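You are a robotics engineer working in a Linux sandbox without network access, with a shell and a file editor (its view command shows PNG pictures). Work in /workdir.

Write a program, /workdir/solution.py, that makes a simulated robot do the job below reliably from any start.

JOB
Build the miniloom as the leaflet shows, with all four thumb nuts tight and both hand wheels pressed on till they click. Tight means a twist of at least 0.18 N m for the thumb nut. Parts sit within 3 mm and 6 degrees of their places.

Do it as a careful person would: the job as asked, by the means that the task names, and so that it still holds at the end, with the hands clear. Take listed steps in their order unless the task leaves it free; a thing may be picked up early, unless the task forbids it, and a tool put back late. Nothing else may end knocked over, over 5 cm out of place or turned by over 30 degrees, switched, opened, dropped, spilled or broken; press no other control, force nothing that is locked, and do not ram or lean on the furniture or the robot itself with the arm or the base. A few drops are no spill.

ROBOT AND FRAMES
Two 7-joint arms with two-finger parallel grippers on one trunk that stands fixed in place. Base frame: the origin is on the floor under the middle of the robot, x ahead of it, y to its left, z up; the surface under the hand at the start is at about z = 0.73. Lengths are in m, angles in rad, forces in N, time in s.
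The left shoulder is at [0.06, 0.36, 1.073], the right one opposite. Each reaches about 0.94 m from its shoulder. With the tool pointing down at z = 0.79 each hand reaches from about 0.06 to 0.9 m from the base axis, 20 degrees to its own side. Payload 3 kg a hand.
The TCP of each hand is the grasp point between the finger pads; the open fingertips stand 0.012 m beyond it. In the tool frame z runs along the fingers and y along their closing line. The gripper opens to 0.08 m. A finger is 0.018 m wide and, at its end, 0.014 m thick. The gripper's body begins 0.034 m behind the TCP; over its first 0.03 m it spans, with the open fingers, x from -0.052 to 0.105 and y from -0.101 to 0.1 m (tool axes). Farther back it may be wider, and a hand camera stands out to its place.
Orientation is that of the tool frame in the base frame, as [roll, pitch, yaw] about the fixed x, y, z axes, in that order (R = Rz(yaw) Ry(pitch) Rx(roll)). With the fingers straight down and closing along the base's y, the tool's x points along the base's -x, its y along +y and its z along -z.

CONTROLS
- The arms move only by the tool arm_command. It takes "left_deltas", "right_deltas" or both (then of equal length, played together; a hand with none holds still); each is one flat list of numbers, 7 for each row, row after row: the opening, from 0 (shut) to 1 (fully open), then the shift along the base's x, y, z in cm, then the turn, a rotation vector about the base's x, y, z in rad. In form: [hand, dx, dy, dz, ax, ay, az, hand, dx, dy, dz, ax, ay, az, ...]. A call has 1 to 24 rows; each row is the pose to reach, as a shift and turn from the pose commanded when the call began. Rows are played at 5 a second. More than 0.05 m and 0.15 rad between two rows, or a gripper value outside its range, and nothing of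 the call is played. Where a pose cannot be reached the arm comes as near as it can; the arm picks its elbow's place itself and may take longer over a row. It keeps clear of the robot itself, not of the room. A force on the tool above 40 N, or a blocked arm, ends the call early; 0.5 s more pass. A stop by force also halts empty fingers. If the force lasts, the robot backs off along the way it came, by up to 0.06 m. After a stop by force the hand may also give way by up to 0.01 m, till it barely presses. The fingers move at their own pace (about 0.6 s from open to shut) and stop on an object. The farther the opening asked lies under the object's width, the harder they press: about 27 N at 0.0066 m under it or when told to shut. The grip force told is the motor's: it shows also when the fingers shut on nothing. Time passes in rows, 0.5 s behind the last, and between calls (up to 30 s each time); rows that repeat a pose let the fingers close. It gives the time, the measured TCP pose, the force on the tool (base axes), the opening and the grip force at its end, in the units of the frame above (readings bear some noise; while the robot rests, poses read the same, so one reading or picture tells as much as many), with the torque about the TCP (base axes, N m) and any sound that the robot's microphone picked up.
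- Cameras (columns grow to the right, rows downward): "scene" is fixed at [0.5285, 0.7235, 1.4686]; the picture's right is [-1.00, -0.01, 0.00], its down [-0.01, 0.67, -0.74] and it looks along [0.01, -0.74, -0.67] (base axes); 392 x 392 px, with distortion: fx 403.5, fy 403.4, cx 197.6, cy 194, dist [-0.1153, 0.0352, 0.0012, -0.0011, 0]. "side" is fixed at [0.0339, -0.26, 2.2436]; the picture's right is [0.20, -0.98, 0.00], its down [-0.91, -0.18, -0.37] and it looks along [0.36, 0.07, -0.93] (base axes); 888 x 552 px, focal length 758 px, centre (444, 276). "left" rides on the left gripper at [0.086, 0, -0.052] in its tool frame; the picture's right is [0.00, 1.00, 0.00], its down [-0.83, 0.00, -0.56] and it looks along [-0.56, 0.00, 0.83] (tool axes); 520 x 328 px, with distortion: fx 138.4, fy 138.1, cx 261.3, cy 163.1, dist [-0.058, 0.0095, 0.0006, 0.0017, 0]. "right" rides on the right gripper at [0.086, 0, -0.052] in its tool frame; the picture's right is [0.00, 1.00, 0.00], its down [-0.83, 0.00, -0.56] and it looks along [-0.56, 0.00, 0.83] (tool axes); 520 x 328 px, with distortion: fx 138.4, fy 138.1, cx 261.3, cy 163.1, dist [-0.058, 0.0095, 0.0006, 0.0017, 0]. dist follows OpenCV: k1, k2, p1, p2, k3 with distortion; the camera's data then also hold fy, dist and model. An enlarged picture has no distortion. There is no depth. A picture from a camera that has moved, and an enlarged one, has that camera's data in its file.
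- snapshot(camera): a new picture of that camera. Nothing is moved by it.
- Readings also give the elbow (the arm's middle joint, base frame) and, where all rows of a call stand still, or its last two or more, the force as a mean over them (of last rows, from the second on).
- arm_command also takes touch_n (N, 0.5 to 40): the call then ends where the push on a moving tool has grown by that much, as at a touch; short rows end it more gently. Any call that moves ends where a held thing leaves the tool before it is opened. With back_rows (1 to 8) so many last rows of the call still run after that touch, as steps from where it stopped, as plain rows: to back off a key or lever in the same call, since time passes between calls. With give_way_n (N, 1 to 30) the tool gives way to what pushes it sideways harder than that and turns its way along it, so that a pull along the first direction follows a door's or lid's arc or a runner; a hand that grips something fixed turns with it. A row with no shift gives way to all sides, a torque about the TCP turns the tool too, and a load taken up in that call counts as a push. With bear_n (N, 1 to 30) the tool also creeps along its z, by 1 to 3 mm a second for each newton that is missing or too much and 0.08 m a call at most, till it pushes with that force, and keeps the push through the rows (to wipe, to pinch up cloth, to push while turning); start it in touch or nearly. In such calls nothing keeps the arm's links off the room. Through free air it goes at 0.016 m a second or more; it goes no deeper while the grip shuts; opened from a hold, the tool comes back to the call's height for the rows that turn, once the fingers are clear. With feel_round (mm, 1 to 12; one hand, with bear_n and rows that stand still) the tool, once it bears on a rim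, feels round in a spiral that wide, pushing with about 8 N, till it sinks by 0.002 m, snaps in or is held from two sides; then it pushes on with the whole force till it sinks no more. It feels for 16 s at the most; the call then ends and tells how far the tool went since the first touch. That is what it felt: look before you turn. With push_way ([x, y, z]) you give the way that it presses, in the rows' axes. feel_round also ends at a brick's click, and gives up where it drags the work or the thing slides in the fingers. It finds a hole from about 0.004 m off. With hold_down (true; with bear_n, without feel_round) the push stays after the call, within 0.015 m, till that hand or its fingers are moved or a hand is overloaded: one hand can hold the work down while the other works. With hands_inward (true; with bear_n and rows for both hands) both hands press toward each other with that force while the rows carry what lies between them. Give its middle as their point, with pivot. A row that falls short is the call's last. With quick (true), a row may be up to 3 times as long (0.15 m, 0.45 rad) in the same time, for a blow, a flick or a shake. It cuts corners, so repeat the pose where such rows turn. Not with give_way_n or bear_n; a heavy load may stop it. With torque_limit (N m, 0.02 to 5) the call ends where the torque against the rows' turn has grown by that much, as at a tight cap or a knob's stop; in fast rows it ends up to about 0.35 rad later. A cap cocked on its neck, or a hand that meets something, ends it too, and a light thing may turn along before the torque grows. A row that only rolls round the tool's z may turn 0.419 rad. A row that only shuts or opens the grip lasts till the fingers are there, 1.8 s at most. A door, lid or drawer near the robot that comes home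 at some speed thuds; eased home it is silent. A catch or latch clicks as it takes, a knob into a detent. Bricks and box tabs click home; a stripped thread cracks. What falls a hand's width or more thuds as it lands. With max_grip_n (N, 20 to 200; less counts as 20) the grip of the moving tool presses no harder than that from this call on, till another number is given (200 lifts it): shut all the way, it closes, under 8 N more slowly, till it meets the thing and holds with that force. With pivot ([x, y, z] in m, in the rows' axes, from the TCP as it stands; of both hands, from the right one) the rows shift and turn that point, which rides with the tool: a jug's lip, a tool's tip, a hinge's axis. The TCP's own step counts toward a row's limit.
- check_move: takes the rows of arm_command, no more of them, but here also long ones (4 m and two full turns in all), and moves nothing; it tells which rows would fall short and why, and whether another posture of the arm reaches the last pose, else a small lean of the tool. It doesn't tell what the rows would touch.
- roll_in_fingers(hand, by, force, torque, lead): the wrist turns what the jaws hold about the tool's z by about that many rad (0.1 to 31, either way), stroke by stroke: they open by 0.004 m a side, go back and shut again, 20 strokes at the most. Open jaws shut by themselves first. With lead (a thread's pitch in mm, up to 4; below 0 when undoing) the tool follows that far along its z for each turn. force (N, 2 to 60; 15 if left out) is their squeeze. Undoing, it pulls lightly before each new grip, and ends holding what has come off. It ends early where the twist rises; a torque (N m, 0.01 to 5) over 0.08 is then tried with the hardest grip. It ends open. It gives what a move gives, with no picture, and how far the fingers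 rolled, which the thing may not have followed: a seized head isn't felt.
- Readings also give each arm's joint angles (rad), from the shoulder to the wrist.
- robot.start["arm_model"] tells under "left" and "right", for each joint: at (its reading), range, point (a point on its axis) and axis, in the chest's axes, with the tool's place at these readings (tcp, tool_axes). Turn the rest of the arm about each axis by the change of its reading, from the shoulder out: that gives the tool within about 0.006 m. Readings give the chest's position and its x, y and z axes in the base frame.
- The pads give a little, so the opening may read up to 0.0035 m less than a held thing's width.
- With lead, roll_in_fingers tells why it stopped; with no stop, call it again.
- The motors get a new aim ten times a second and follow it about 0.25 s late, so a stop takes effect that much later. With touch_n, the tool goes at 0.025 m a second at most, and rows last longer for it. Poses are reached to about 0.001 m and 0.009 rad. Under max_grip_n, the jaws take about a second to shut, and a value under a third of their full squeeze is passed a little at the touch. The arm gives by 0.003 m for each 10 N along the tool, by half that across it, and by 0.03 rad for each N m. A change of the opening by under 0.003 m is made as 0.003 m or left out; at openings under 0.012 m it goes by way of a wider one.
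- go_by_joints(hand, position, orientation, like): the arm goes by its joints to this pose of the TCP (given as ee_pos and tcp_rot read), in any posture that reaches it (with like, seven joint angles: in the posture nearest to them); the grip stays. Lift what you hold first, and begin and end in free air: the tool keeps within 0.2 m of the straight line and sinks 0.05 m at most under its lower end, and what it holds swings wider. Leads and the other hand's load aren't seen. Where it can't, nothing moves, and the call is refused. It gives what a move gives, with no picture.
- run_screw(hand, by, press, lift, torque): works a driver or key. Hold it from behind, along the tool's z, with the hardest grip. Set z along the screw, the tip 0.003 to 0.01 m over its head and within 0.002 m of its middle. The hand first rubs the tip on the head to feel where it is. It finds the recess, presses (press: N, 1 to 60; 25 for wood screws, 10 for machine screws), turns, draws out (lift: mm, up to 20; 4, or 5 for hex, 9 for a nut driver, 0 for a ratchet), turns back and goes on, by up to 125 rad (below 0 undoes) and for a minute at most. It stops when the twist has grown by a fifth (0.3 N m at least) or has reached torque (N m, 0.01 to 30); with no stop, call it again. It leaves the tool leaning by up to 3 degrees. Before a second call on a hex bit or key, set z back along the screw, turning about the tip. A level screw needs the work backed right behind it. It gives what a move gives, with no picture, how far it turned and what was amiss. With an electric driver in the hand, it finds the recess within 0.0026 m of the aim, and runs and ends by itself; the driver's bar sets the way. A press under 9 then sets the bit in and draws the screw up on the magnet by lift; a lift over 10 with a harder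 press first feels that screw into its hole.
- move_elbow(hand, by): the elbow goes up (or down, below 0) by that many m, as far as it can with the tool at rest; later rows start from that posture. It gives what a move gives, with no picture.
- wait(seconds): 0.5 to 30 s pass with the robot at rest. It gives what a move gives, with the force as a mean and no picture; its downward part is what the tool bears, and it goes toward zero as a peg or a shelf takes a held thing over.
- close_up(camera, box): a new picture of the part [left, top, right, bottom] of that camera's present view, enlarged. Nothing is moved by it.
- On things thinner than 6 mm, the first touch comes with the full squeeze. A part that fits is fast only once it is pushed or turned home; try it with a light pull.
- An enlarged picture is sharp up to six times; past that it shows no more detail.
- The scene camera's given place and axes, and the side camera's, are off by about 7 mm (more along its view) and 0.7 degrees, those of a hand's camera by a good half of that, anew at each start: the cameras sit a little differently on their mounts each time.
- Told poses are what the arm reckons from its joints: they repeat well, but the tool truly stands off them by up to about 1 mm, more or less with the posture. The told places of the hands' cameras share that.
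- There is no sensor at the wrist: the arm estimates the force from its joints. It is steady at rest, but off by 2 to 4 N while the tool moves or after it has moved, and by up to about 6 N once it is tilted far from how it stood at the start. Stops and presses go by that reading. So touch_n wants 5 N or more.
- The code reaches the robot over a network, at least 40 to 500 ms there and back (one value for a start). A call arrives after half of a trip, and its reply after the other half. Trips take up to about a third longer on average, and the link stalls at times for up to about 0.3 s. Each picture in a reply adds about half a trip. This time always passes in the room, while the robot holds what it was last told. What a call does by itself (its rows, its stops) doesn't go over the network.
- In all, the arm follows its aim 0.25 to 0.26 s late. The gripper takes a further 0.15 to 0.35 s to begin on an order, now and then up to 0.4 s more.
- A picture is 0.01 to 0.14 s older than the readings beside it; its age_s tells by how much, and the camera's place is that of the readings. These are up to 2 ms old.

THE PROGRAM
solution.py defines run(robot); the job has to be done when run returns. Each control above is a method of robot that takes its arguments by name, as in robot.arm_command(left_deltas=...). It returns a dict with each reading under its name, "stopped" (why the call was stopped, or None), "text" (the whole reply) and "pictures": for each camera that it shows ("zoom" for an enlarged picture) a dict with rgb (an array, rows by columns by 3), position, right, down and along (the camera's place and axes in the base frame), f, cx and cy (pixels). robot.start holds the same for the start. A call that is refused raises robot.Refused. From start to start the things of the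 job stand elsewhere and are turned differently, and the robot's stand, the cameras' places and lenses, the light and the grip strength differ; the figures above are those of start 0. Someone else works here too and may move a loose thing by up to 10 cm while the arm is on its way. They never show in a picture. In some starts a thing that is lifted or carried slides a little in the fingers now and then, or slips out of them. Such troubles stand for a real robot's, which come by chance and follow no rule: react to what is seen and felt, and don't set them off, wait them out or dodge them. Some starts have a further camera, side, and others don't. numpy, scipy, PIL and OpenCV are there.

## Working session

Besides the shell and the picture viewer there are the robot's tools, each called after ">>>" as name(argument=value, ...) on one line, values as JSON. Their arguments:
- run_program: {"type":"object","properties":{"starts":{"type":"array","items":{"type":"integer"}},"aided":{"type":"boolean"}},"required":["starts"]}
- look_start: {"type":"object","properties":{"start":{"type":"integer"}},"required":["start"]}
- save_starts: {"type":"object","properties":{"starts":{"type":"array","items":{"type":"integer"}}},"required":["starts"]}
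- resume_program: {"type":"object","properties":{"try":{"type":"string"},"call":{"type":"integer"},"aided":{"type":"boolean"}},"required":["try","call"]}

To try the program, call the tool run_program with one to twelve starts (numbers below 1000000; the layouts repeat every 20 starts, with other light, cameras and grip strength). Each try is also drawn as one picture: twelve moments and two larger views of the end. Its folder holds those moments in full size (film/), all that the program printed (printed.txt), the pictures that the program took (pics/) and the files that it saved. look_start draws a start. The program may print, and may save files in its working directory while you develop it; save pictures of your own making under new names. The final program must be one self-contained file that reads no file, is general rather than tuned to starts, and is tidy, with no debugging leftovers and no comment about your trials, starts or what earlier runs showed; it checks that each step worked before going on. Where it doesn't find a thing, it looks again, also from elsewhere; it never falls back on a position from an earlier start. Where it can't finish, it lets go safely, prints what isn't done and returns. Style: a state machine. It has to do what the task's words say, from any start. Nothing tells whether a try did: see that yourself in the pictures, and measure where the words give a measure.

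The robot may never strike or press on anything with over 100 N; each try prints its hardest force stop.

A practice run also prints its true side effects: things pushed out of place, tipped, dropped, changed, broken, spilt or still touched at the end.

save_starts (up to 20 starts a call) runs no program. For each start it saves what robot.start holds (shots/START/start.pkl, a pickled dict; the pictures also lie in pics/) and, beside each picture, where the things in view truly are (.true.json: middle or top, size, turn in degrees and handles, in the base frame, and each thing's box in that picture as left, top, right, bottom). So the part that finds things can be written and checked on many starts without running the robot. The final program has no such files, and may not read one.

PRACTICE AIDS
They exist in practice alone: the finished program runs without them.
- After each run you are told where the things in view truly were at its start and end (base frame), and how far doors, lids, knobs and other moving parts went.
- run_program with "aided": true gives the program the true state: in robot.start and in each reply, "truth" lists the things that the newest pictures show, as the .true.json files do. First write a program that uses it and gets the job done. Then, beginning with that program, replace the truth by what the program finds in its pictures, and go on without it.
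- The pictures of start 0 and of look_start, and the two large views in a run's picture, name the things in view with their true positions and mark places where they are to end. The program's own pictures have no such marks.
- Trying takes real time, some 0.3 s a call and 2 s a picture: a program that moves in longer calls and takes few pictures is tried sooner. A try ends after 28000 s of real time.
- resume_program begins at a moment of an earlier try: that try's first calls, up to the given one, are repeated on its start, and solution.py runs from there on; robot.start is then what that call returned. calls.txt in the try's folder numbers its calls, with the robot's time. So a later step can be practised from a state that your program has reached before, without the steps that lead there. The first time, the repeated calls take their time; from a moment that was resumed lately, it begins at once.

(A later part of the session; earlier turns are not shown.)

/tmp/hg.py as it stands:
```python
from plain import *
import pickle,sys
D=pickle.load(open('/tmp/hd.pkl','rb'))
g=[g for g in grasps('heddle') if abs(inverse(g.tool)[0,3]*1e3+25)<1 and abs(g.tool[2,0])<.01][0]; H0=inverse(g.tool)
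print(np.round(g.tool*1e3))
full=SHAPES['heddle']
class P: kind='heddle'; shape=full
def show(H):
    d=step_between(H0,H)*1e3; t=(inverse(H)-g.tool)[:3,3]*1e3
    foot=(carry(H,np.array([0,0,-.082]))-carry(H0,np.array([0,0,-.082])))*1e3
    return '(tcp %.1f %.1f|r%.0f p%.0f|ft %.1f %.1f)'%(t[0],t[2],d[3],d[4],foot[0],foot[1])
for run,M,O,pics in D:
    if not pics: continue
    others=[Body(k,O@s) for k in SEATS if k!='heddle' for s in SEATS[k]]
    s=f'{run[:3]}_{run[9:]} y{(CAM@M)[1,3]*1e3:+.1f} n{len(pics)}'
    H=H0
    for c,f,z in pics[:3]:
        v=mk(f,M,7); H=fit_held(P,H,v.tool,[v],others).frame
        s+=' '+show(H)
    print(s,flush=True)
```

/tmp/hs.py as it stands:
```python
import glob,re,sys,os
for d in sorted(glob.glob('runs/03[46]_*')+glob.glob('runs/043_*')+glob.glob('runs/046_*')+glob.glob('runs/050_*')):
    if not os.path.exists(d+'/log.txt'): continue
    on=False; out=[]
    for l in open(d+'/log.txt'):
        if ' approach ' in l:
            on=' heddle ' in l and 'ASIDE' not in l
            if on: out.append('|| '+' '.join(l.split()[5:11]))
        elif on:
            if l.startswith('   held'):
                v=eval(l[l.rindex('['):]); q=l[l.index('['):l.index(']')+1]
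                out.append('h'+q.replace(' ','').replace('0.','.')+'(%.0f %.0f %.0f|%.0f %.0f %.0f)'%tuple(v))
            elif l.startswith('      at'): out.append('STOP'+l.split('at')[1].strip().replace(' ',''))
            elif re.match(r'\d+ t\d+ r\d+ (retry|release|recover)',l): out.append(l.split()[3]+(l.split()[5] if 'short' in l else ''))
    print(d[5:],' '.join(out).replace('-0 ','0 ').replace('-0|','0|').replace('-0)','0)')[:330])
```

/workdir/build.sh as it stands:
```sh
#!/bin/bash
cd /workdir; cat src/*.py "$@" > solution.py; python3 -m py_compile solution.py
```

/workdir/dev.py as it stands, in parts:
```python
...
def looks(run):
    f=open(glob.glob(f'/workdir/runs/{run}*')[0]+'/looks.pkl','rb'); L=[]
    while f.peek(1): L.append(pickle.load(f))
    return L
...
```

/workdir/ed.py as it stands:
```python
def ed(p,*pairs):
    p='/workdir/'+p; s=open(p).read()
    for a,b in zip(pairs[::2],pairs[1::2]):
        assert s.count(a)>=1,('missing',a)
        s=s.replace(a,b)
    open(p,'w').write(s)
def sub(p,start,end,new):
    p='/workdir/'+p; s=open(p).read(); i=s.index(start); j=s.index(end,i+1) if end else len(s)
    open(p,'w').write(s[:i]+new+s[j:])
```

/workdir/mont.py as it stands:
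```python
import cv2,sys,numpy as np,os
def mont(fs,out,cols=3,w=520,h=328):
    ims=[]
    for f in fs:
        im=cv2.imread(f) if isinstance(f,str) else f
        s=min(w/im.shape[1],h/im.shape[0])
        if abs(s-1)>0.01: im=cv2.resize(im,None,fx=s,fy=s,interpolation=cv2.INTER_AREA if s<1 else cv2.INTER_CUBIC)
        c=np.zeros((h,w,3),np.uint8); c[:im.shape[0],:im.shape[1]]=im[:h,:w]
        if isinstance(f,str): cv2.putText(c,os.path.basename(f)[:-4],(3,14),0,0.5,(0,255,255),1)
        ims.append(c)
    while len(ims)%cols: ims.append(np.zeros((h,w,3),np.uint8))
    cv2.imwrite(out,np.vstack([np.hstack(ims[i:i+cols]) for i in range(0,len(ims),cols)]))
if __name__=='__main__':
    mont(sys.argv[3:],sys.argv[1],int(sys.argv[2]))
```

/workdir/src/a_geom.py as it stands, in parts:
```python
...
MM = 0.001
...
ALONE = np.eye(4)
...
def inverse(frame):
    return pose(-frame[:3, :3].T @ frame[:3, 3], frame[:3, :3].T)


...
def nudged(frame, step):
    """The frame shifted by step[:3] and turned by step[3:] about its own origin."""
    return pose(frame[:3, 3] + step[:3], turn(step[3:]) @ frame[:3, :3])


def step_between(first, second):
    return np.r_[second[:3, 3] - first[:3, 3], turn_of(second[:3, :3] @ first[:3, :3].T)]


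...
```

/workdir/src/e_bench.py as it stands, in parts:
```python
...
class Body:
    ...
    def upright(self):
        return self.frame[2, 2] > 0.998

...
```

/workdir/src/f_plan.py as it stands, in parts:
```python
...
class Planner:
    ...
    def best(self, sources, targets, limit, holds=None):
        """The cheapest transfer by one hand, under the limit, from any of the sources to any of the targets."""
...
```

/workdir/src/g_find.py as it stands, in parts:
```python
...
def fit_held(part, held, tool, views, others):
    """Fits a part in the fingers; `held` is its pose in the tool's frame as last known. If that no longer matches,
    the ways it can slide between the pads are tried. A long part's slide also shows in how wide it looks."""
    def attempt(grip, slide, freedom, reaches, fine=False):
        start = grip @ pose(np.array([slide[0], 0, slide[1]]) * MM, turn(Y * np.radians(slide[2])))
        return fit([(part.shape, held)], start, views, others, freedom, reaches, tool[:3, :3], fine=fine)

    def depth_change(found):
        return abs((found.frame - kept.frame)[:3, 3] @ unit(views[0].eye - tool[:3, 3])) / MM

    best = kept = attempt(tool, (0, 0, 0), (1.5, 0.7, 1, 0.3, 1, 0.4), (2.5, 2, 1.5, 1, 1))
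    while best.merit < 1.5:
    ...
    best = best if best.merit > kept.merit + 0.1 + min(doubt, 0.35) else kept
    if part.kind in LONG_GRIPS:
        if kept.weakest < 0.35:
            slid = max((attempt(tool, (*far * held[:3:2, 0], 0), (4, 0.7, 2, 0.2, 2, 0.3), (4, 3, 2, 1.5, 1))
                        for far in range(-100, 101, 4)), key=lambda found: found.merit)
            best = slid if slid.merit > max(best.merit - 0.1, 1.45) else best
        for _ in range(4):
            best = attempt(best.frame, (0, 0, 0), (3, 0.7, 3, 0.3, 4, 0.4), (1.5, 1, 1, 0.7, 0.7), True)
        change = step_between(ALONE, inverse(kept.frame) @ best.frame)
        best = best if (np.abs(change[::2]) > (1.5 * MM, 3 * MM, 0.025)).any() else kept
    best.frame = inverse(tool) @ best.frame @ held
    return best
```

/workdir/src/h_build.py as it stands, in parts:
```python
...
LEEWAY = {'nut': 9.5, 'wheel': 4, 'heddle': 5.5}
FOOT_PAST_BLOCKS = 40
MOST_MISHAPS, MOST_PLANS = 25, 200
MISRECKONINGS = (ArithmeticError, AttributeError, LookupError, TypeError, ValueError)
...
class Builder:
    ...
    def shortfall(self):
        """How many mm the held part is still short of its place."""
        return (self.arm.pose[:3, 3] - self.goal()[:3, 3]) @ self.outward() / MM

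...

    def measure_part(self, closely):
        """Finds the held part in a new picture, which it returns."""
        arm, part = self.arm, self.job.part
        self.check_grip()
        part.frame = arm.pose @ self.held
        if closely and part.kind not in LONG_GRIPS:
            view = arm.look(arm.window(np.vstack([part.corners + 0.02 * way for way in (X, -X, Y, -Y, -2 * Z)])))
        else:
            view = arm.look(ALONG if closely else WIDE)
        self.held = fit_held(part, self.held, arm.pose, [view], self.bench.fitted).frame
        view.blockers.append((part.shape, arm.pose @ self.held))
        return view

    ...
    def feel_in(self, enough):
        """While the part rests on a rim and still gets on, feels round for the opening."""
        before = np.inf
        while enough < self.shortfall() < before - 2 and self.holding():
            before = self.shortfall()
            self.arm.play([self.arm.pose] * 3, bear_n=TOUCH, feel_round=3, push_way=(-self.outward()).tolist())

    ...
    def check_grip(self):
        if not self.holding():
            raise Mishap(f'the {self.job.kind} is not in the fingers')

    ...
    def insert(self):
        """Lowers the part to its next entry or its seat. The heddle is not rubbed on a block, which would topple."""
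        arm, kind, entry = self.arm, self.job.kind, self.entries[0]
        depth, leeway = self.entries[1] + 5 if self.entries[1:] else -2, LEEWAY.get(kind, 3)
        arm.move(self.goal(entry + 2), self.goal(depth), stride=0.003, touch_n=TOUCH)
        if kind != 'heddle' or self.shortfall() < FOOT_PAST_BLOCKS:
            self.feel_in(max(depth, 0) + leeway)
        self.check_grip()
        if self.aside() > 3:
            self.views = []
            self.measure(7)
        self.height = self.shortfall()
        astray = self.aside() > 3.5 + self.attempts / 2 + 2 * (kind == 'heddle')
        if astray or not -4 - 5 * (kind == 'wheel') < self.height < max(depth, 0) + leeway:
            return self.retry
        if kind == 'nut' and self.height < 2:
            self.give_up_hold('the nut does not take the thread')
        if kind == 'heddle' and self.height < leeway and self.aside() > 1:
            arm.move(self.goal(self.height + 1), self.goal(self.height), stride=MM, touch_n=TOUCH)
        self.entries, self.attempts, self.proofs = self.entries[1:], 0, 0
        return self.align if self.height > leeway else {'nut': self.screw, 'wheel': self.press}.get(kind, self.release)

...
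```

```bash
cd /workdir && python3 - <<'E'
from ed import *
ed('src/g_find.py',
'''    the ways it can slide between the pads are tried. A long part's slide also shows in how wide it looks."""''',
'''    the ways it can slide between the pads are tried. A long part's slide also shows in how wide it looks.
    The heddle seems to rise, which it can't, where the edges of its two bars merge; then only its pivoting counts."""''',
'''        change = step_between(ALONE, inverse(kept.frame) @ best.frame)
''',
'''        change = step_between(ALONE, inverse(kept.frame) @ best.frame)
        if part.kind == 'heddle' and change[2] < -MM:
            change *= (0, 0, 0, 0, 1, 0)
            best.frame = kept.frame @ nudged(ALONE, change)
''')
E
./build.sh; grep -n "def nudged" -A4 src/a_geom.py;  grep -n "def step_between" -A5 src/a_geom.py; cat plain.py | head -30; python3 /tmp/hg.py | grep -E "442|450|451|474|478|479|485|487|488|491"
```

```text
53:def nudged(frame, step):
54-    """The frame shifted by step[:3] and turned by step[3:] about its own origin."""
55-    return pose(frame[:3, 3] + step[:3], turn(step[3:]) @ frame[:3, :3])
56-
57-
58:def step_between(first, second):
59-    return np.r_[second[:3, 3] - first[:3, 3], turn_of(second[:3, :3] @ first[:3, :3].T)]
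60-
61-
62-def length(vectors):
63-    return np.linalg.norm(vectors, axis=-1)
"""views of a run without dev logs"""
from dev import *
def raw_views(run):
    d=glob.glob(f'/workdir/runs/{run}*')[0]
    calls=[int(l.split()[0]) for l in open(d+'/calls.txt') if 'close_up' in l or 'snapshot' in l]
    fs=sorted((f for f in glob.glob(d+'/pics/*.png') if '/000_' not in f),key=lambda f:int(os.path.basename(f).split('_')[0]))
    return dict(zip(calls,fs))
def mk(f,mount=None,w=80):
    v=View(pic(f),mount); tool=v.told@inverse(CAM); v.tool=tool; v.blockers=[(fingers(w),tool),(PALM_BODY,tool)]; return v
def setup(run):
    R=raw_views(run); fs=list(R.values())
    plate=find_base(mk(fs[0]),[]); M={}; plates=[]
    for h,sub in (('right',fs[1:7]),('left',fs[7:13])):
        views=[mk(f) for f in sub]
        starts=[shifted(plate,0.012*way) for way in (0*X,X,-X,Y,-Y)]
        a,M[h],plate=max((fit_mount(views,s) for s in starts),key=lambda f:f[0]); plates.append(plate)
    bench=Bench(nudged(plates[0],step_between(*plates)/2))
    sv=[mk(f,M['left' if i<4 else 'right']) for i,f in enumerate(fs[13:23])]
    return R,M,bench,sv
047_442 y-4.4 n5 (tcp -0.3 -0.3|r2 p5|ft 0.6 -0.4) (tcp -0.6 -0.6|r3 p8|ft 1.2 -0.6) (tcp -1.3 -0.8|r4 p10|ft 2.0 -0.7)
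047_450 y+0.3 n9 (tcp -5.3 5.3|r-0 p-40|ft 2.1 -0.3) (tcp -3.7 10.0|r-1 p45|ft 7.7 0.1) (tcp -3.9 9.9|r-1 p148|ft 17.0 0.2)
047_451 y+5.0 n8 (tcp -0.8 -0.2|r-4 p70|ft 6.3 1.0) (tcp -0.7 -0.0|r-3 p67|ft 6.0 1.0) (tcp -0.7 -0.1|r-4 p65|ft 5.8 1.1)
050_474 y+0.8 n5 (tcp 1.1 1.1|r-0 p53|ft 3.2 -0.1) (tcp 1.0 1.1|r-0 p53|ft 3.3 -0.1) (tcp 0.9 1.1|r-0 p53|ft 3.3 -0.1)
050_478 y+4.9 n6 (tcp -0.0 -0.1|r0 p5|ft 0.4 0.1) (tcp -0.1 -0.2|r-0 p7|ft 0.7 0.2) (tcp 0.5 3.3|r-13 p32|ft 2.2 0.3)
050_479 y-2.2 n8 (tcp -0.5 -0.2|r0 p2|ft 0.6 0.4) (tcp -0.6 -0.2|r0 p2|ft 0.8 0.5) (tcp -0.8 -0.9|r-9 p-29|ft -1.4 1.2)
053_485 y-4.8 n8 (tcp 0.1 -0.3|r2 p5|ft 0.3 -0.2) (tcp -0.0 -0.7|r3 p9|ft 0.7 -0.3) (tcp -0.1 -0.8|r3 p10|ft 0.9 -0.3)
053_487 y-5.9 n31 (tcp -1.0 -0.0|r0 p1|ft 1.1 -0.1) (tcp -1.2 -0.2|r1 p3|ft 1.4 -0.3) (tcp -1.2 -0.3|r2 p2|ft 1.4 -0.3)
053_488 y-3.0 n5 (tcp -0.2 -0.2|r-1 p44|ft 3.7 -0.2) (tcp -0.3 -0.3|r-1 p44|ft 3.7 -0.1) (tcp -0.3 -0.4|r-1 p44|ft 3.7 -0.1)
053_491 y-4.2 n5 (tcp -0.9 -0.4|r4 p4|ft 1.2 -0.7) (tcp -1.1 -0.7|r6 p9|ft 1.7 -0.8) (tcp -1.1 -1.0|r7 p9|ft 1.8 -1.0)
```

```bash
cd /workdir && python3 /tmp/hs.py | grep -oE "^[0-9]+_start[0-9]+|STOP\[[^]]*\]|retry[-0-9.]*|release[-0-9.]*|recover" | tr '\n' ' ' | sed 's/ \([0-9]*_start\)/\n\1/g' | awk '{print}' | cut -c1-150
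```

```text
034_start120
034_start121 STOP[0.2,0.9,2.3] release2.3
034_start122 STOP[0.3,-0.3,2.4] release2.4
034_start123
034_start124 STOP[0.2,-0.5,2.1] release2.1
034_start125 STOP[-0.2,-0.3,2.2] release2.2
034_start126 STOP[0.7,-2.3,19.1] STOP[0.6,-1.9,18.6] STOP[-0.6,-7.0,6.8] STOP[0.9,-2.8,1.1] release1.1
034_start127 STOP[0.1,0.1,2.8] release2.8
034_start128 STOP[-0.0,-2.4,16.3] STOP[0.9,-2.9,0.2] release0.2
034_start131 STOP[0.5,0.3,3.0] release3.0
034_start143
034_start147 STOP[-0.4,-0.3,14.7] STOP[-0.7,0.3,2.7] release2.7
036_start129 STOP[0.3,0.2,2.5] release2.5
036_start130 STOP[0.4,0.8,2.9] release2.9
036_start132 STOP[0.8,0.9,1.8] release2.6
036_start133 STOP[-0.4,0.3,2.9] release2.9
036_start134 STOP[0.4,-0.7,2.0] release2.0
036_start135 release1.5
036_start136 STOP[0.2,0.4,0.5] release0.5
036_start137 STOP[0.1,1.2,3.3] release3.7
036_start138 STOP[-0.0,0.2,2.3] release2.3
036_start140 STOP[0.7,-1.9,4.8] release6.0
036_start163 STOP[0.4,-2.8,18.3] STOP[0.6,-2.7,18.0] STOP[0.0,-3.2,1.5] release1.8
036_start183 STOP[1.0,-2.4,19.4] STOP[1.2,-2.7,18.9] STOP[1.4,-5.9,7.2] STOP[-0.1,-3.0,1.7] release3.1
043_start303 STOP[-0.7,-0.2,15.0] STOP[0.1,-4.3,7.8] STOP[1.1,-2.8,2.3] release2.9
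043_start308 release1.7
043_start324 release-1.9
043_start332 STOP[0.3,-0.2,6.9] retry5.6 STOP[-0.3,-2.6,10.6] STOP[0.2,-1.8,-1.1] release-0.1
043_start338
043_start357
043_start366 release1.3
043_start374 STOP[0.2,0.3,1.5] release1.5
043_start375 STOP[-0.2,0.6,2.3] release2.3
043_start380 STOP[0.1,0.4,2.7] release2.7
043_start394 STOP[0.7,-3.0,12.5] STOP[0.2,1.7,0.9] release2.5
043_start399 STOP[0.7,-0.2,2.4] release2.4
046_start500 recover STOP[0.1,0.1,2.7] release2.7
046_start501 STOP[-0.3,0.5,2.4] release2.4
046_start502 STOP[0.2,0.1,3.1] release3.1
046_start504 recover STOP[0.8,3.2,15.7] STOP[-0.8,4.8,6.7] STOP[0.8,3.1,1.3] release1.5
046_start505 recover STOP[-0.3,1.0,2.8] release2.8
046_start506 recover STOP[0.1,-0.5,2.8] release2.8
046_start508 recover STOP[0.6,0.4,1.7] release1.7
046_start509 recover STOP[0.2,0.1,1.8] release1.8
046_start510 recover STOP[0.4,-2.2,17.9] STOP[0.7,-2.1,18.0] STOP[-0.0,-3.0,0.4] release0.8
046_start511
046_start513 recover STOP[0.1,-0.2,2.0] release2.0
046_start515 recover STOP[0.2,-0.5,2.5] release2.5
050_start460 release2.4
050_start463 STOP[0.1,-1.8,18.8] STOP[0.3,-2.0,18.4] STOP[-0.1,-2.7,1.4] release2.1
050_start467 STOP[-0.1,1.0,2.0] release2.0
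050_start470 STOP[0.2,0.4,2.9] release2.9
050_start471 STOP[0.6,1.7,1.9] release1.8
050_start472 STOP[-0.4,-0.0,2.1] release2.1
050_start474 STOP[0.3,0.3,2.6] release2.6
050_start475 STOP[0.7,-2.4,17.8] STOP[1.2,-2.3,17.9] release4.0
050_start476 STOP[0.3,1.2,2.1] release2.2
050_start477 STOP[0.0,-0.1,2.6] release2.6
050_start478 release-0.9
050_start479 STOP[-1.7,5.8,5.8] release4.2 
```

```bash
cd /workdir && grep -n "guided\|FOOT_PAST" src/h_build.py; python3 - <<'E'
from ed import *
ed('src/h_build.py',
'''    def measure_part(self, closely):
        """Finds the held part in a new picture, which it returns."""
''',
'''    def guided(self):
        """Whether the heddle's foot is past the blocks, where the loom itself keeps the heddle upright."""
        return self.job.kind == 'heddle' and self.job.target.seat is not None and self.shortfall() < FOOT_PAST_BLOCKS

    def measure_part(self, closely):
        """Finds the held part in a new picture, which it returns. A guided heddle is too hidden for that."""
''',
'''        self.held = fit_held(part, self.held, arm.pose, [view], self.bench.fitted).frame
''',
'''        if not self.guided():
            self.held = fit_held(part, self.held, arm.pose, [view], self.bench.fitted).frame
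''',
'''        if kind != 'heddle' or self.shortfall() < FOOT_PAST_BLOCKS:
            self.feel_in(max(depth, 0) + leeway)
        self.check_grip()
''',
'''        if kind != 'heddle' or self.guided():
            self.feel_in(max(depth, 0) + leeway)
        leeway += UNSEEN_SLIDE * (kind == 'heddle')
        self.check_grip()
''',
'FOOT_PAST_BLOCKS = 40\n','FOOT_PAST_BLOCKS, UNSEEN_SLIDE = 40, 3.5\n')
E
diff -r /tmp/src_053 src; ./build.sh && python3 lint.py
```

```text
13:FOOT_PAST_BLOCKS = 40
544:        if kind != 'heddle' or self.shortfall() < FOOT_PAST_BLOCKS:
diff -r /tmp/src_053/g_find.py src/g_find.py
329c329,330
<     the ways it can slide between the pads are tried. A long part's slide also shows in how wide it looks."""
---
>     the ways it can slide between the pads are tried. A long part's slide also shows in how wide it looks.
>     The heddle seems to rise, which it can't, where the edges of its two bars merge; then only its pivoting counts."""
354a356,358
>         if part.kind == 'heddle' and change[2] < -MM:
>             change *= (0, 0, 0, 0, 1, 0)
>             best.frame = kept.frame @ nudged(ALONE, change)
diff -r /tmp/src_053/h_build.py src/h_build.py
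13c13
< FOOT_PAST_BLOCKS = 40
---
> FOOT_PAST_BLOCKS, UNSEEN_SLIDE = 40, 3.5
140a141,144
>     def guided(self):
>         """Whether the heddle's foot is past the blocks, where the loom itself keeps the heddle upright."""
>         return self.job.kind == 'heddle' and self.job.target.seat is not None and self.shortfall() < FOOT_PAST_BLOCKS
> 
142c146
<         """Finds the held part in a new picture, which it returns."""
---
>         """Finds the held part in a new picture, which it returns. A guided heddle is too hidden for that."""
150c154,155
<         self.held = fit_held(part, self.held, arm.pose, [view], self.bench.fitted).frame
---
>         if not self.guided():
>             self.held = fit_held(part, self.held, arm.pose, [view], self.bench.fitted).frame
544c549
<         if kind != 'heddle' or self.shortfall() < FOOT_PAST_BLOCKS:
---
>         if kind != 'heddle' or self.guided():
545a551
>         leeway += UNSEEN_SLIDE * (kind == 'heddle')
undefined set() unused set()
self? set() long [] 2322
```

```bash
cd /workdir && cat runs/053_start480/printed.txt; cat cm.py; grep -n "MEETING" -r src | head; grep -h "could not take" runs/*/printed.txt | sort | uniq -c; grep -l "could not take" runs/*/printed.txt; grep -c HANDOVER runs/0[345]*/log.txt | grep -v ":0"
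```

```text
sight: stopped in row 5 (left hand): the held thing left the tool; the commanded pose is now the measured one
sight: stopped in row 4 (right hand): the held thing left the tool; the commanded pose is now the measured one
hand_over: the other hand could not take the nut
hand_over: the other hand could not take the nut
hand_over: the other hand could not take the nut
hand_over: the other hand could not take the nut
hand_over: the other hand could not take the nut
The miniloom is built.
"""montage of a run's pictures by call range: cm.py RUN FROM TO [out]"""
import sys,glob,os,cv2,numpy as np
from mont import mont
run,a,b=sys.argv[1],int(sys.argv[2]),int(sys.argv[3])
d=glob.glob(f'/workdir/runs/{run}*')[0]
calls=[int(l.split()[0]) for l in open(d+'/calls.txt') if 'close_up' in l or 'snapshot' in l]
fs=sorted((f for f in glob.glob(d+'/pics/*.png') if '/000_' not in f),key=lambda f:int(os.path.basename(f).split('_')[0]))
ims=[]
for c,f in zip(calls,fs):
    if a<=c<=b:
        im=cv2.imread(f); s=min(400/im.shape[1],260/im.shape[0]); im=cv2.resize(im,None,fx=s,fy=s,interpolation=cv2.INTER_AREA)
        cv2.putText(im,str(c),(3,16),0,0.6,(0,255,255),2); ims.append(im)
mont(ims,sys.argv[4] if len(sys.argv)>4 else '/tmp/m.png',4,400,260); print(len(ims))
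src/h_build.py:274:            if length(other.pose[:3, 3] - MEETING) < 0.12:
src/f_plan.py:27:MEETING = np.array([0.45, 0, 1.08])
src/f_plan.py:133:        frame = pose(MEETING, turn(Y * spin) @ across) @ pose(-(left[:3, 3] + right[:3, 3]) / 2)
     10 hand_over: the other hand could not take the nut
runs/047_start451/printed.txt
runs/053_start480/printed.txt
runs/032_start68/log.txt:1
runs/033_start101/log.txt:2
runs/033_start103/log.txt:1
runs/033_start115/log.txt:3
runs/033_start116/log.txt:2
runs/034_start143/log.txt:2
runs/036_start138/log.txt:1
runs/043_start332/log.txt:2
runs/046_start504/log.txt:1
runs/046_start506/log.txt:1
runs/046_start511/log.txt:1
runs/046_start515/log.txt:4
runs/048_start450/log.txt:1
runs/050_start463/log.txt:24
```

```bash
cd /workdir && sed -n 20,470p src/f_plan.py
```

```text
    'keeper': [(Z, 10, 6, [(s * x, 0, 0) for s in BOTH for x in (30, 55, 80, 115)])],
    'rail': [(Z, 12, 6, [(s * x, 0, 0) for s in BOTH for x in (30, 52, 74)])],
    'nut': [(turn(Z * np.radians(yaw)) @ X, 26, 2.5, [(0, 0, 2)]) for yaw in range(0, 180, 15)],
    'wheel': [(Z, 42, 4, [(0, 0, 0)])],
    'block': [(way, width, 6, [(0, 0, z) for z in (8, 16)]) for way, width in ((X, 36), (Y, 16))],
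    'heddle': [(Z, 18, 2.7, [(s * 94, 0, -9) for s in BOTH])],
}
MEETING = np.array([0.45, 0, 1.08])
FINGER_ROOM, PALM_ROOM, AMPLE_ROOM = 1 * MM, 4 * MM, 6 * MM
EASY, FEASIBLE = 5.0, 99.0


class Grasp:
    """A way to hold a part: `tool` is the tool's pose in the part's frame. In a rough grasp the part may roll."""

    def __init__(self, rotation, tips, width, cost, up=Z, rough=False):
        self.tool = pose((np.array(tips) + 9 * abs(rotation[:, 0] @ up) * up) * MM, rotation) @ at(0, 0, -12)
        self.width, self.cost, self.rough = width, cost, rough


def tool_turned(yaw, pitch):
    return turn(Z * np.radians(yaw)) @ turn(Y * np.radians(pitch)) @ DOWN


@functools.lru_cache(maxsize=None)
def grasps(kind):
    """The ways to hold a kind of part, the best first."""
    found = []
    if kind in LONG_GRIPS:
        width, level, places, best = LONG_GRIPS[kind]
        for place, side, yaw, pitch in itertools.product(places, BOTH, (0, 180), (0, 12, -12, 25, -25, 40, -40)):
            middle = side * place * (1 if yaw == 0 else -1)
            cost = abs(middle - best) / 50 + max(place - 55, 0) / 30 + abs(pitch) / 20
            found.append(Grasp(tool_turned(yaw, pitch), (side * place, 0, level), width, cost))
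    elif kind == 'nut':
        for yaw, pitch in itertools.product(range(0, 360, 15), (0, 15, -15, 30, -30)):
            found.append(Grasp(tool_turned(yaw, pitch), (0, 0, -3.5), 26, abs(pitch) / 20))
    elif kind == 'block':
        for yaw, level, pitch in itertools.product(range(0, 360, 90), (26, 38), (0, 15, -15, 30, -30, 45, -45)):
            cost = abs(pitch) / 20 + (yaw % 180) / 180 + (level - 26) / 15
            found.append(Grasp(tool_turned(yaw, pitch), (0, 0, level), 36 if yaw % 180 else 16, cost))
    else:
        for roll, lean, yaw in itertools.product(range(-30, 31, 10), (30, 37, 44, 52, 60), (180, 0)):
            rotation = turn(X * np.radians(roll)) @ turn(Y * np.radians(lean)) @ tool_turned(yaw, 0)
            found.append(Grasp(rotation, (0, 0, 0), 42, abs(roll) / 30 + (lean - 30) / 30 + (yaw == 0) * 2))
            found[-1].tool[:3, 3] = np.array([9, 0, 3.5]) * MM
    return clear_of_hand(kind, found)


@functools.lru_cache(maxsize=None)
def pinches(kind):
    """The ways to take a part from the side or from below, in order to hand it over."""
    found = []
    for closing, width, depth, places in PINCHES.get(kind, ()):
        for place, side, lean, sense in itertools.product(places, range(4), (0, 18, -18, 36, -36), BOTH):
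            up = turn(closing * side * np.pi / 2) @ (Y if closing[2] else Z)
            along = turn(closing * np.radians(lean)) @ -up
            rotation = np.c_[np.cross(sense * closing, along), sense * closing, along]
            found.append(Grasp(rotation, place - depth * up, width, EASY + abs(lean) / 20 + abs(place[0]) / 50, up))
    return clear_of_hand(kind, found)


def headings(kind, frame):
    """Level frames with their x along a part as it lies; level jaws can close along their y."""
    axes = frame[:3, {'nut': [2], 'block': [2, 0, 1]}.get(kind, [0])].T
    any_way = kind in ('nut', 'wheel') and abs(axes[0, 2]) > 0.99
    yaws = np.radians(range(0, 180, 20)) if any_way else np.arctan2(axes[:, 1], axes[:, 0])
    return [pose(frame[:3, 3], turn(Z * yaw)) for yaw in yaws]


def rough_grasps(kind, frame, heading):
    """The ways to take a part with level jaws, however it lies."""
    found, floor = [], (TABLE_Z - frame[2, 3]) / MM + 1
    x, y, z = carry(inverse(heading) @ frame, SHAPES[kind].skin).T / MM
    for place in np.linspace(x.min() + 6, x.max() - 6, 17) if kind in LONG_GRIPS else [x.mean()]:
        across, up = y[np.abs(x - place) < 9], z[np.abs(x - place) < 9]
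        contact = min(up[np.abs(across - side) < 0.5].max() for side in (across.min(), across.max()))
        for doubt, level in enumerate(np.unique(np.maximum([contact - 8, contact - 4, up.max() - 9], floor))):
            held = across[up > level]
            if not len(held) or not np.ptp(across) - 4 < np.ptp(held) < 70:
                continue
            for yaw, pitch in itertools.product((0, 180), range(-48, 49, 12)):
                cost = 3 + doubt + abs(place - x.mean()) / 40 + abs(pitch) / 30
                tips = place, (held.min() + held.max()) / 2, level
                found.append(Grasp(tool_turned(yaw, pitch), tips, round(np.ptp(held)), cost, rough=True))
                found[-1].tool = inverse(frame) @ heading @ found[-1].tool
    return clear_of_hand(kind, found)


def clear_of_hand(kind, found):
    def clear(grasp):
        points = carry(inverse(grasp.tool), SHAPES[kind].skin)
        return PALM.distance(points).min() > 3 * MM and fingers(grasp.width + 5).distance(points).min() > 0

    return sorted(filter(clear, found), key=lambda grasp: grasp.cost)


@functools.lru_cache(maxsize=None)
def can_share(first, second):
    """Whether two hands can hold a part at once with these grasps, and each can draw back."""
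    for back, (own, other) in itertools.product((0, 15, 35, 60), ((first, second), (second, first))):
        points = carry(at(0, 0, back) @ inverse(own.tool) @ other.tool, np.vstack([PALM.skin, fingers(other.width).skin]))
        if PALM.distance(points).min() < PALM_ROOM or fingers(own.width + 12).distance(points).min() < 2 * MM:
            return False
    return True


def meeting(holds):
    """The part's pose in the air at which the hands best reach it with their grasps, or None."""
    left, right = holds['left'].tool, holds['right'].tool
    across = Rotation.align_vectors([Y], [unit(carry(left, -FLANGE * Z) - carry(right, -FLANGE * Z))])[0].as_matrix()
    rated = []
    for spin in np.radians(range(0, 360, 15)):
        frame = pose(MEETING, turn(Y * spin) @ across) @ pose(-(left[:3, 3] + right[:3, 3]) / 2)
        tools = {hand: frame @ grasp.tool for hand, grasp in holds.items()}
        margin = min(reach_margin(hand, tool @ at(0, 0, back)) for hand, tool in tools.items() for back in (0, -130))
        if margin > 0.01 and all(tool[2, 2] < 0.2 and tool[0, 2] > -0.4 for tool in tools.values()):
            rated.append((min(margin, 0.06) - 0.01 * sum(tool[2, 2] for tool in tools.values()), frame))
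    return max(rated, key=lambda pair: pair[0], default=(0, None))[1]


def likenesses(kind):
    """The turns of a part that leave it as good as before."""
    if kind == 'wheel':
        return [pose(rotation=turn(X * np.radians(roll))) for roll in range(-30, 31, 10)]
    return [at(0, 0, 0, yaw) for yaw in range(0, 360, {'beam': 360, 'nut': 45}.get(kind, 180))]


def on_peg(kind, frame):
    return kind == 'wheel' and abs(frame[1, 0]) > 0.9 and frame[2, 3] > TABLE_Z + 0.026


def way_out(kind, frame):
    """The direction in which a part leaves its seat or rest."""
    return frame[:3, 0] if on_peg(kind, frame) else Z


def way_in(tool):
    """The most nearly upward direction in which the fingers slide along what is between them."""
    return unit(Z - tool[2, 1] * tool[:3, 1])


class Site:
    """A place where a part lies or may go, among other bodies. It rates the grasps there."""

    def __init__(self, kind, frame, bodies, part=None, seat=None):
        self.kind, self.frame, self.bodies, self.part, self.seat = kind, frame, bodies, part, seat
        self.known = {}

    def crowd(self):
        skins = [body.skin for body in self.bodies]
        points, owners = np.vstack(skins), np.repeat(np.arange(len(skins)), [len(skin) for skin in skins])
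        near = length(points - self.frame[:3, 3]) < 0.25 + 0.6 * (points[:, 2] - TABLE_Z)
        near &= points[:, 2] > self.frame[2, 3] - 0.04
        return points[near], owners[near]

    def gaps(self, grasp):
        """For each body: how much room to spare it leaves the hand on its way in."""
        if grasp not in self.known:
            points, owners = self.crowd
            tool, gaps = self.frame @ grasp.tool, np.full(len(self.bodies), AMPLE_ROOM)
            out = 0.02 * way_out(self.kind, self.frame)
            for shift in (0 * out, out, out + 0.025 * way_in(tool)):
                x, y, z = local = tool[:3, :3].T @ (points - tool[:3, 3] - shift).T
                close = (np.abs(y) < 0.113) & (x > -0.073) & (x < 0.12) & (z < 0.02)
                for shape, room, chosen in ((PALM, PALM_ROOM, close & (z < -0.023)),
                                            (fingers(grasp.width + 5), FINGER_ROOM, close & (np.abs(x) < 0.017))):
                    if chosen.any():
                        np.minimum.at(gaps, owners[chosen], shape.distance(local[:, chosen].T) - room)
                if gaps.min() < 0:
                    break
            self.known[grasp] = gaps
        return self.known[grasp]

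    def strain(self, hand, grasp):
        """What the grasp costs here apart from the neighbours; infinite where it can't be made."""
        tool = self.frame @ grasp.tool
        margin = reach_margin(hand, tool)
        tilted = self.seat is not None and (abs(tool[2, 1]) > 0.05 or self.kind == 'nut' and abs(tool[2, 0]) > 0.05)
        bracing = self.seat is not None and self.kind == 'wheel' and hand == 'left'
        if margin < 0 or tilted or bracing or carry(tool, PALM.corners)[:, 2].min() < TABLE_Z + 2 * PALM_ROOM \
                or carry(tool, fingers(grasp.width + 5).corners)[:, 2].min() < TABLE_Z + 0.5 * MM:
            return np.inf
        bent = np.clip(1 - wrist_margin(hand, tool) / 0.1, 0, 1.5)
        return max(1 - margin / 0.03, bent) + 0.5 * length(tool[:3, 3] - SHOULDERS[hand])

    def cost(self, hand, grasp):
        strain = self.strain(hand, grasp)
        gap = self.gaps(grasp).min() if strain < np.inf else -1
        return strain + 1 - gap / AMPLE_ROOM if gap >= 0 else np.inf

    def takes(self, holds, limit):
        return any(grasp.cost + self.cost(hand, grasp) < limit for grasp in holds if grasp.cost < limit for hand in SIDES)

    def usable(self, limit):
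        return self.takes(grasps(self.kind) + pinches(self.kind), limit)

    def has(self, part):
        """Whether the part is all but here already."""
        return part.upright and length(part.centre - self.frame[:3, 3]) < 0.01

    def opening(self, grasp):
        return (grasp.width + 5) * MM + max(self.gaps(grasp).min(), 0)


class Transfer:
    """One pick and place. With a `sequel`, the place is in the air, where the other hand takes over."""

    def __init__(self, hand, grasp, source, target, cost, sequel=None):
        self.hand, self.grasp, self.source, self.target, self.cost = hand, grasp, source, target, cost
        self.part, self.kind, self.sequel = source.part, source.kind, sequel


class Planner:
    """Chooses the next transfer: a part to its seat, or something that must be moved first."""

    def __init__(self, bench):
        self.bench, self.barred = bench, []

    def bar(self, hand, tool):
        """Notes a tool pose that has not worked out."""
        self.barred.append((hand, tool))

    def is_barred(self, hand, tool):
        return any(hand == other and length(step_between(bad, tool) / ([0.008] * 3 + [0.1] * 3)) < 1
                   for other, bad in self.barred)

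    def source(self, part, bodies=None):
        return Site(part.kind, part.frame, self.bench.bodies(part) if bodies is None else bodies, part)

    def sources(self, part, frame=None):
        """The part where it lies, or at that pose. A wheel that lies flat may be taken as if turned any way round."""
        frame, others = part.frame if frame is None else frame, self.bench.bodies(part)
        rolls = range(0, 360, 20) if part.kind == 'wheel' and not Body('wheel', frame).upright else (0,)
        return [Site(part.kind, frame @ pose(rotation=turn(X * np.radians(roll))), others, part) for roll in rolls]

    def seats(self, kind, seats=None):
        bench = self.bench
        bodies = bench.when_due(kind) + [part for part in bench.loose if part.kind != kind == bench.next_kind()]
        return [Site(kind, bench.plate.frame @ seat @ twist, bodies, seat=seat @ twist)
                for seat in seats or bench.free_seats(kind) for twist in likenesses(kind)]

    def cheapest(self, sites, hand, grasp):
        rated = [(site.cost(hand, grasp), site) for site in sites if not self.is_barred(hand, site.frame @ grasp.tool)]
        return min(rated, key=lambda pair: pair[0], default=(np.inf, None))

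    def best(self, sources, targets, limit, holds=None):
        """The cheapest transfer by one hand, under the limit, from any of the sources to any of the targets."""
        chosen = None
        for grasp, hand in itertools.product(holds or grasps(sources[0].kind), SIDES):
            cost, ends = grasp.cost, []
            for sites in (sources, targets):
                extra, site = self.cheapest(sites if cost < limit else (), hand, grasp)
                cost, ends = cost + extra, ends + [site]
            if cost < limit:
                chosen, limit = Transfer(hand, grasp, *ends, cost), cost
        return chosen

    def by_both_hands(self, sources, targets):
        """A transfer in which one hand takes the part as it lies and the other puts it in its place."""
        def options(sites, holds):
            rated = [(*self.cheapest(sites, hand, grasp), hand, grasp) for grasp in holds for hand in SIDES]
            return [(cost + grasp.cost, site, hand, grasp) for cost, site, hand, grasp in rated if cost < np.inf]

        kind = sources[0].kind
        picks = options(sources, grasps(kind) + pinches(kind))
        pairs = sorted(itertools.product(picks, options(targets, grasps(kind)) if picks else ()),
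                       key=lambda pair: pair[0][0] + pair[1][0])
        for (cost, source, giver, first), (more, target, taker, second) in pairs:
            frame = meeting({giver: first, taker: second}) if giver != taker and can_share(first, second) else None
            if frame is not None and not self.is_barred(giver, frame @ first.tool):
                air = Site(kind, frame, [], source.part)
                return Transfer(giver, first, source, air, cost + more, Transfer(taker, second, air, target, more))
        return None

    def refuges(self, job, held):
        """Places to put down the part that the job has in hand, the likeliest first."""
        frames = [[job.source.frame]] if job.source.bodies and job.kind != 'nut' else []
        frames += self.free_rests(job.part) + (self.spots(job.part) if job.kind != 'heddle' else [])
        actual = copy.copy(job.grasp)
        actual.tool = pose(inverse(held)[:3, 3] * X + job.grasp.tool[:3, 3] * (Y + Z), held[:3, :3].T)
        for grasp, alike in itertools.product((actual, job.grasp), frames[:60]):
            sites = [Site(job.kind, frame, self.bench.bodies(job.part)) for frame in alike]
            cost, site = self.cheapest(sites, job.hand, grasp)
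            if cost < np.inf and (job.kind == 'wheel' or wrist_margin(job.hand, site.frame @ grasp.tool) > 0.05):
                yield site

    def free_rests(self, part):
        return [[frame @ twist for twist in likenesses(kind)] for kind, frame in self.bench.rests
                if kind == part.kind and not overlaps(Body(kind, frame), self.bench.bodies(part))]

    def spots(self, part):
        """Free places for a part, the likeliest first; each is a list of poses that differ only in their turn."""
        bench = self.bench
        rest = next(frame for kind, frame in bench.rests if kind == 'heddle')
        if part.kind == 'heddle' and length((part.frame - rest)[1:3, 3]) < 5 * MM:
            along = part.frame[:3, 0] * np.sign(part.frame[0, 0]) * (1, 1, 0)
            slides = [rest[0, 3] + offset - part.centre[0] for offset in (0.035, -0.035, 0.08, -0.08)]
            return [[shifted(part.frame, along * slide)] for slide in slides if abs(slide) > 0.02]
        return [] if part.kind in ('frame', 'wheel', 'heddle') else self.free_ground(part, np.eye(4))

    def free_ground(self, part, lie):
        """Spots for a part that is turned by `lie`; either way round, it covers the same ground."""
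        bench, corners = self.bench, carry(lie, part.shape.corners)
        lie = shifted(lie, -(corners.min(0) + corners.max(0)) / 2)
        relief, rated, skin = Relief(bench.bodies(part)), [], carry(lie, part.shape.skin)
        grid = np.dstack(np.meshgrid(*map(np.arange, bench.low, bench.high - (0.2, 0), (0.01, 0.01)))).reshape(-1, 2)
        for floor, yaw in itertools.product((TABLE_Z, bench.plate.centre[2]), (0, 90)):
            points = grid[:, None] + carry(at(0, 0, 0, yaw), skin[::len(skin) // 120 + 1])[:, :2]
            room = np.minimum(relief.room(floor)[relief.cells(points)].min(1), 0.06)
            edge = np.minimum(points - bench.low, bench.high - points).min((1, 2))
            cost = length(grid - part.centre[:2]) + length(grid - bench.plate.centre[:2]) \
                - 10 * room - 5 * np.minimum(edge, 0.05) + 20 * (floor - TABLE_Z)
            rated += [(cost[i], np.r_[grid[i], floor - skin[:, 2].min()], yaw)
                      for i in np.flatnonzero((room > 0.014) & (edge > 0.015))]
        chosen = []
        for _, place, yaw in sorted(rated, key=lambda spot: spot[0]):
            if all(length(place - other) > 0.045 or yaw != turned for other, turned in chosen):
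                chosen.append((place, yaw))
        return [[pose(place) @ at(0, 0, 0, yaw + half) @ lie for half in (0, 180)] for place, yaw in chosen]

    def ways_out(self, part):
        """Transfers that take a part anyhow and lay it down in the open, as flat as it can."""
        source, kind = self.source(part), part.kind
        for heading in headings(kind, part.frame):
            holds = [grasp for grasp in rough_grasps(kind, part.frame, heading) if source.takes([grasp], FEASIBLE)]
            lies = [pose(rotation=turn(Y * tilt)) @ inverse(heading) @ part.frame for tilt in np.arange(-1, 1, 0.02)]
            lie = min(lies, key=lambda tilted: ((part.shape.skin.mean(0) - part.shape.corners) @ tilted[2, :3]).max())
            for frames in self.free_ground(part, lie)[:80] if holds else ():
                sites = [Site(kind, frame, source.bodies) for frame in frames]
                plain = rough_grasps(kind, frames[0], headings(kind, frames[0])[0])[:6]
                transfer = sites[0].takes(plain, FEASIBLE) and self.best([source], sites, FEASIBLE, holds)
                if transfer:
                    yield transfer

    def fish_out(self, part):
        """One of those transfers; if it can be, to a spot from which the part can go on to its seat."""
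        seats, first = self.seats(part.kind), None
        for transfer in itertools.islice(self.ways_out(part), 60):
            sources, first = self.sources(part, laid_flat(part.kind, transfer.target.frame)), first or transfer
            if self.best(sources, seats, FEASIBLE) or self.by_both_hands(sources, seats):
                return transfer
        return first

    def set_aside(self, part, limit, suits=lambda body: True):
        """A transfer to a free place that suits, from which the part can later go to its seat.
        Failing that, one to a place from which the other hand can take it there."""
        source, kind = self.source(part), part.kind
        if not source.usable(limit):
            return None
        present, seats = self.bench.bodies(part), self.seats(kind)
        later = self.bench.when_due(kind) + [other for other in self.bench.loose if other is not part
                                             and list(SEATS).index(other.kind) >= list(SEATS).index(kind)]
        good, relays = [], []
        for frames in self.spots(part):
            sites = [Site(kind, frame, present) for frame in frames]
            final = [site for site in sites if not self.bench.over_plate(site.frame[:3, 3])
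                     and suits(Body(kind, site.frame)) and self.best([Site(kind, site.frame, later)], seats, EASY - 1)]
            transfer = self.best([source], final, limit)
            if transfer:
                return transfer
            good, relays = good + final, relays + [sites]
            if len(good) > 8 and not part.upright:
                return self.by_both_hands([source], good)
        for sites in relays if good else ():
            transfer = self.best([source], sites, limit)
            if transfer and self.best([transfer.target], good[:12], EASY - 1):
                return transfer
        return None

    def make_room(self, sources, targets, limit, depth=1):
        """A transfer that takes a neighbour out of the way of a grasp at one of the sources."""
        def holds(site):
            rough = [] if site.part.upright else rough_grasps(site.kind, site.frame, headings(site.kind, site.frame)[0])
            return [(site, grasp, hand) for grasp in grasps(site.kind) + pinches(site.kind) + rough for hand in SIDES]

        groups = {}
        for source, grasp, hand in itertools.chain(*map(holds, sources)):
            cost = grasp.cost + source.strain(hand, grasp)
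            if cost < limit - 1 and not self.is_barred(hand, source.frame @ grasp.tool):
                blockers = tuple(body for body, gap in zip(source.bodies, source.gaps(grasp)) if gap < 0)
                if blockers and all(body in self.bench.loose for body in blockers) and (
                        not targets or any(cost + target.cost(hand, grasp) < limit - 1 for target in targets)):
                    groups.setdefault((source, blockers), []).append(grasp)
        ordered = sorted(groups, key=lambda key: len(key[1]))[:5]
        for source, blockers in ordered:
            def suits(body):
                site = Site(source.kind, source.frame, [body])
                return any(site.gaps(grasp)[0] >= AMPLE_ROOM / 2 for grasp in groups[source, blockers])

            for blocker in blockers:
                transfer = self.set_aside(blocker, limit, suits)
                if transfer:
                    return transfer
        for blocker in dict.fromkeys(body for _, blockers in ordered for body in blockers) if depth else ():
            transfer = self.make_room([self.source(blocker)], (), limit, depth - 1)
            if transfer:
                return transfer
        return None

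    def shut_in(self):
        """The loose parts that lie on the plate, or that the growing loom would put out of the hands' reach."""
        bench = self.bench
        return [part for part in bench.loose if part.kind not in ('frame', 'wheel', 'heddle', bench.next_kind())
                and (bench.over_plate(part.centre) or not self.source(part, bench.when_due(part.kind)).usable(EASY - 1))]

    def opening_move(self, sources, shut_in):
        """The frame and seat that leave the most of those parts in reach for the moment."""
        choices = []
        for source, seat in itertools.product(sources, self.bench.free_seats('frame')):
            transfer = self.best([source], self.seats('frame', [seat]), FEASIBLE)
            if transfer:
                after = [Body('frame', transfer.target.frame)]
                freed = sum(self.source(part, self.bench.bodies(part, source.part) + after).usable(EASY)
                            for part in shut_in)
                choices.append((transfer.cost - 10 * freed, transfer))
        return min(choices, key=lambda choice: choice[0], default=(0, None))[1]

    def proposals(self, kind):
        """Transfers, or None where there is no such transfer, the most wanted first. Fallen parts go first;
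        a block can't go in before the heddle is out of the loom."""
        for part in self.bench.loose:
            if (kind, part.kind) == ('block', 'heddle') and self.bench.over_plate(part.centre):
                rests = [Site('heddle', frame, self.bench.bodies(part)) for frame in sum(self.free_rests(part), [])]
                yield self.best([self.source(part)], rests, FEASIBLE) or self.fish_out(part)
                return
        due, seats = [part for part in self.bench.loose if part.kind == kind], self.seats(kind)
        for part in due:
            if not part.upright or self.bench.over_plate(part.centre):
                yield self.best(self.sources(part), [seat for seat in seats if seat.has(part)] or seats, FEASIBLE)
                yield self.by_both_hands(self.sources(part), seats)
                yield self.fish_out(part)
        sources, shut_in = [source for part in due for source in self.sources(part)], self.shut_in()
        for part in shut_in:
            yield self.set_aside(part, FEASIBLE if self.bench.fitted or not part.upright else EASY)
            yield None if part.upright or self.source(part).usable(FEASIBLE) else self.fish_out(part)
        if kind == 'frame' and shut_in:
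            yield self.opening_move(sources, shut_in)
        for limit in (EASY, FEASIBLE):
            yield self.best(sources, seats, limit)
            for part in due:
                yield self.set_aside(part, limit)
            yield self.make_room(sources, seats, limit)
            yield self.by_both_hands(sources, seats) if limit == FEASIBLE else None
            yield self.make_room(sources, (), limit)
        yield from (self.fish_out(part) for part in due
                    if kind not in ('frame', 'heddle') and not on_peg(kind, part.frame))

    def next_transfer(self, kind):
        return next(filter(None, self.proposals(kind)), None)
```

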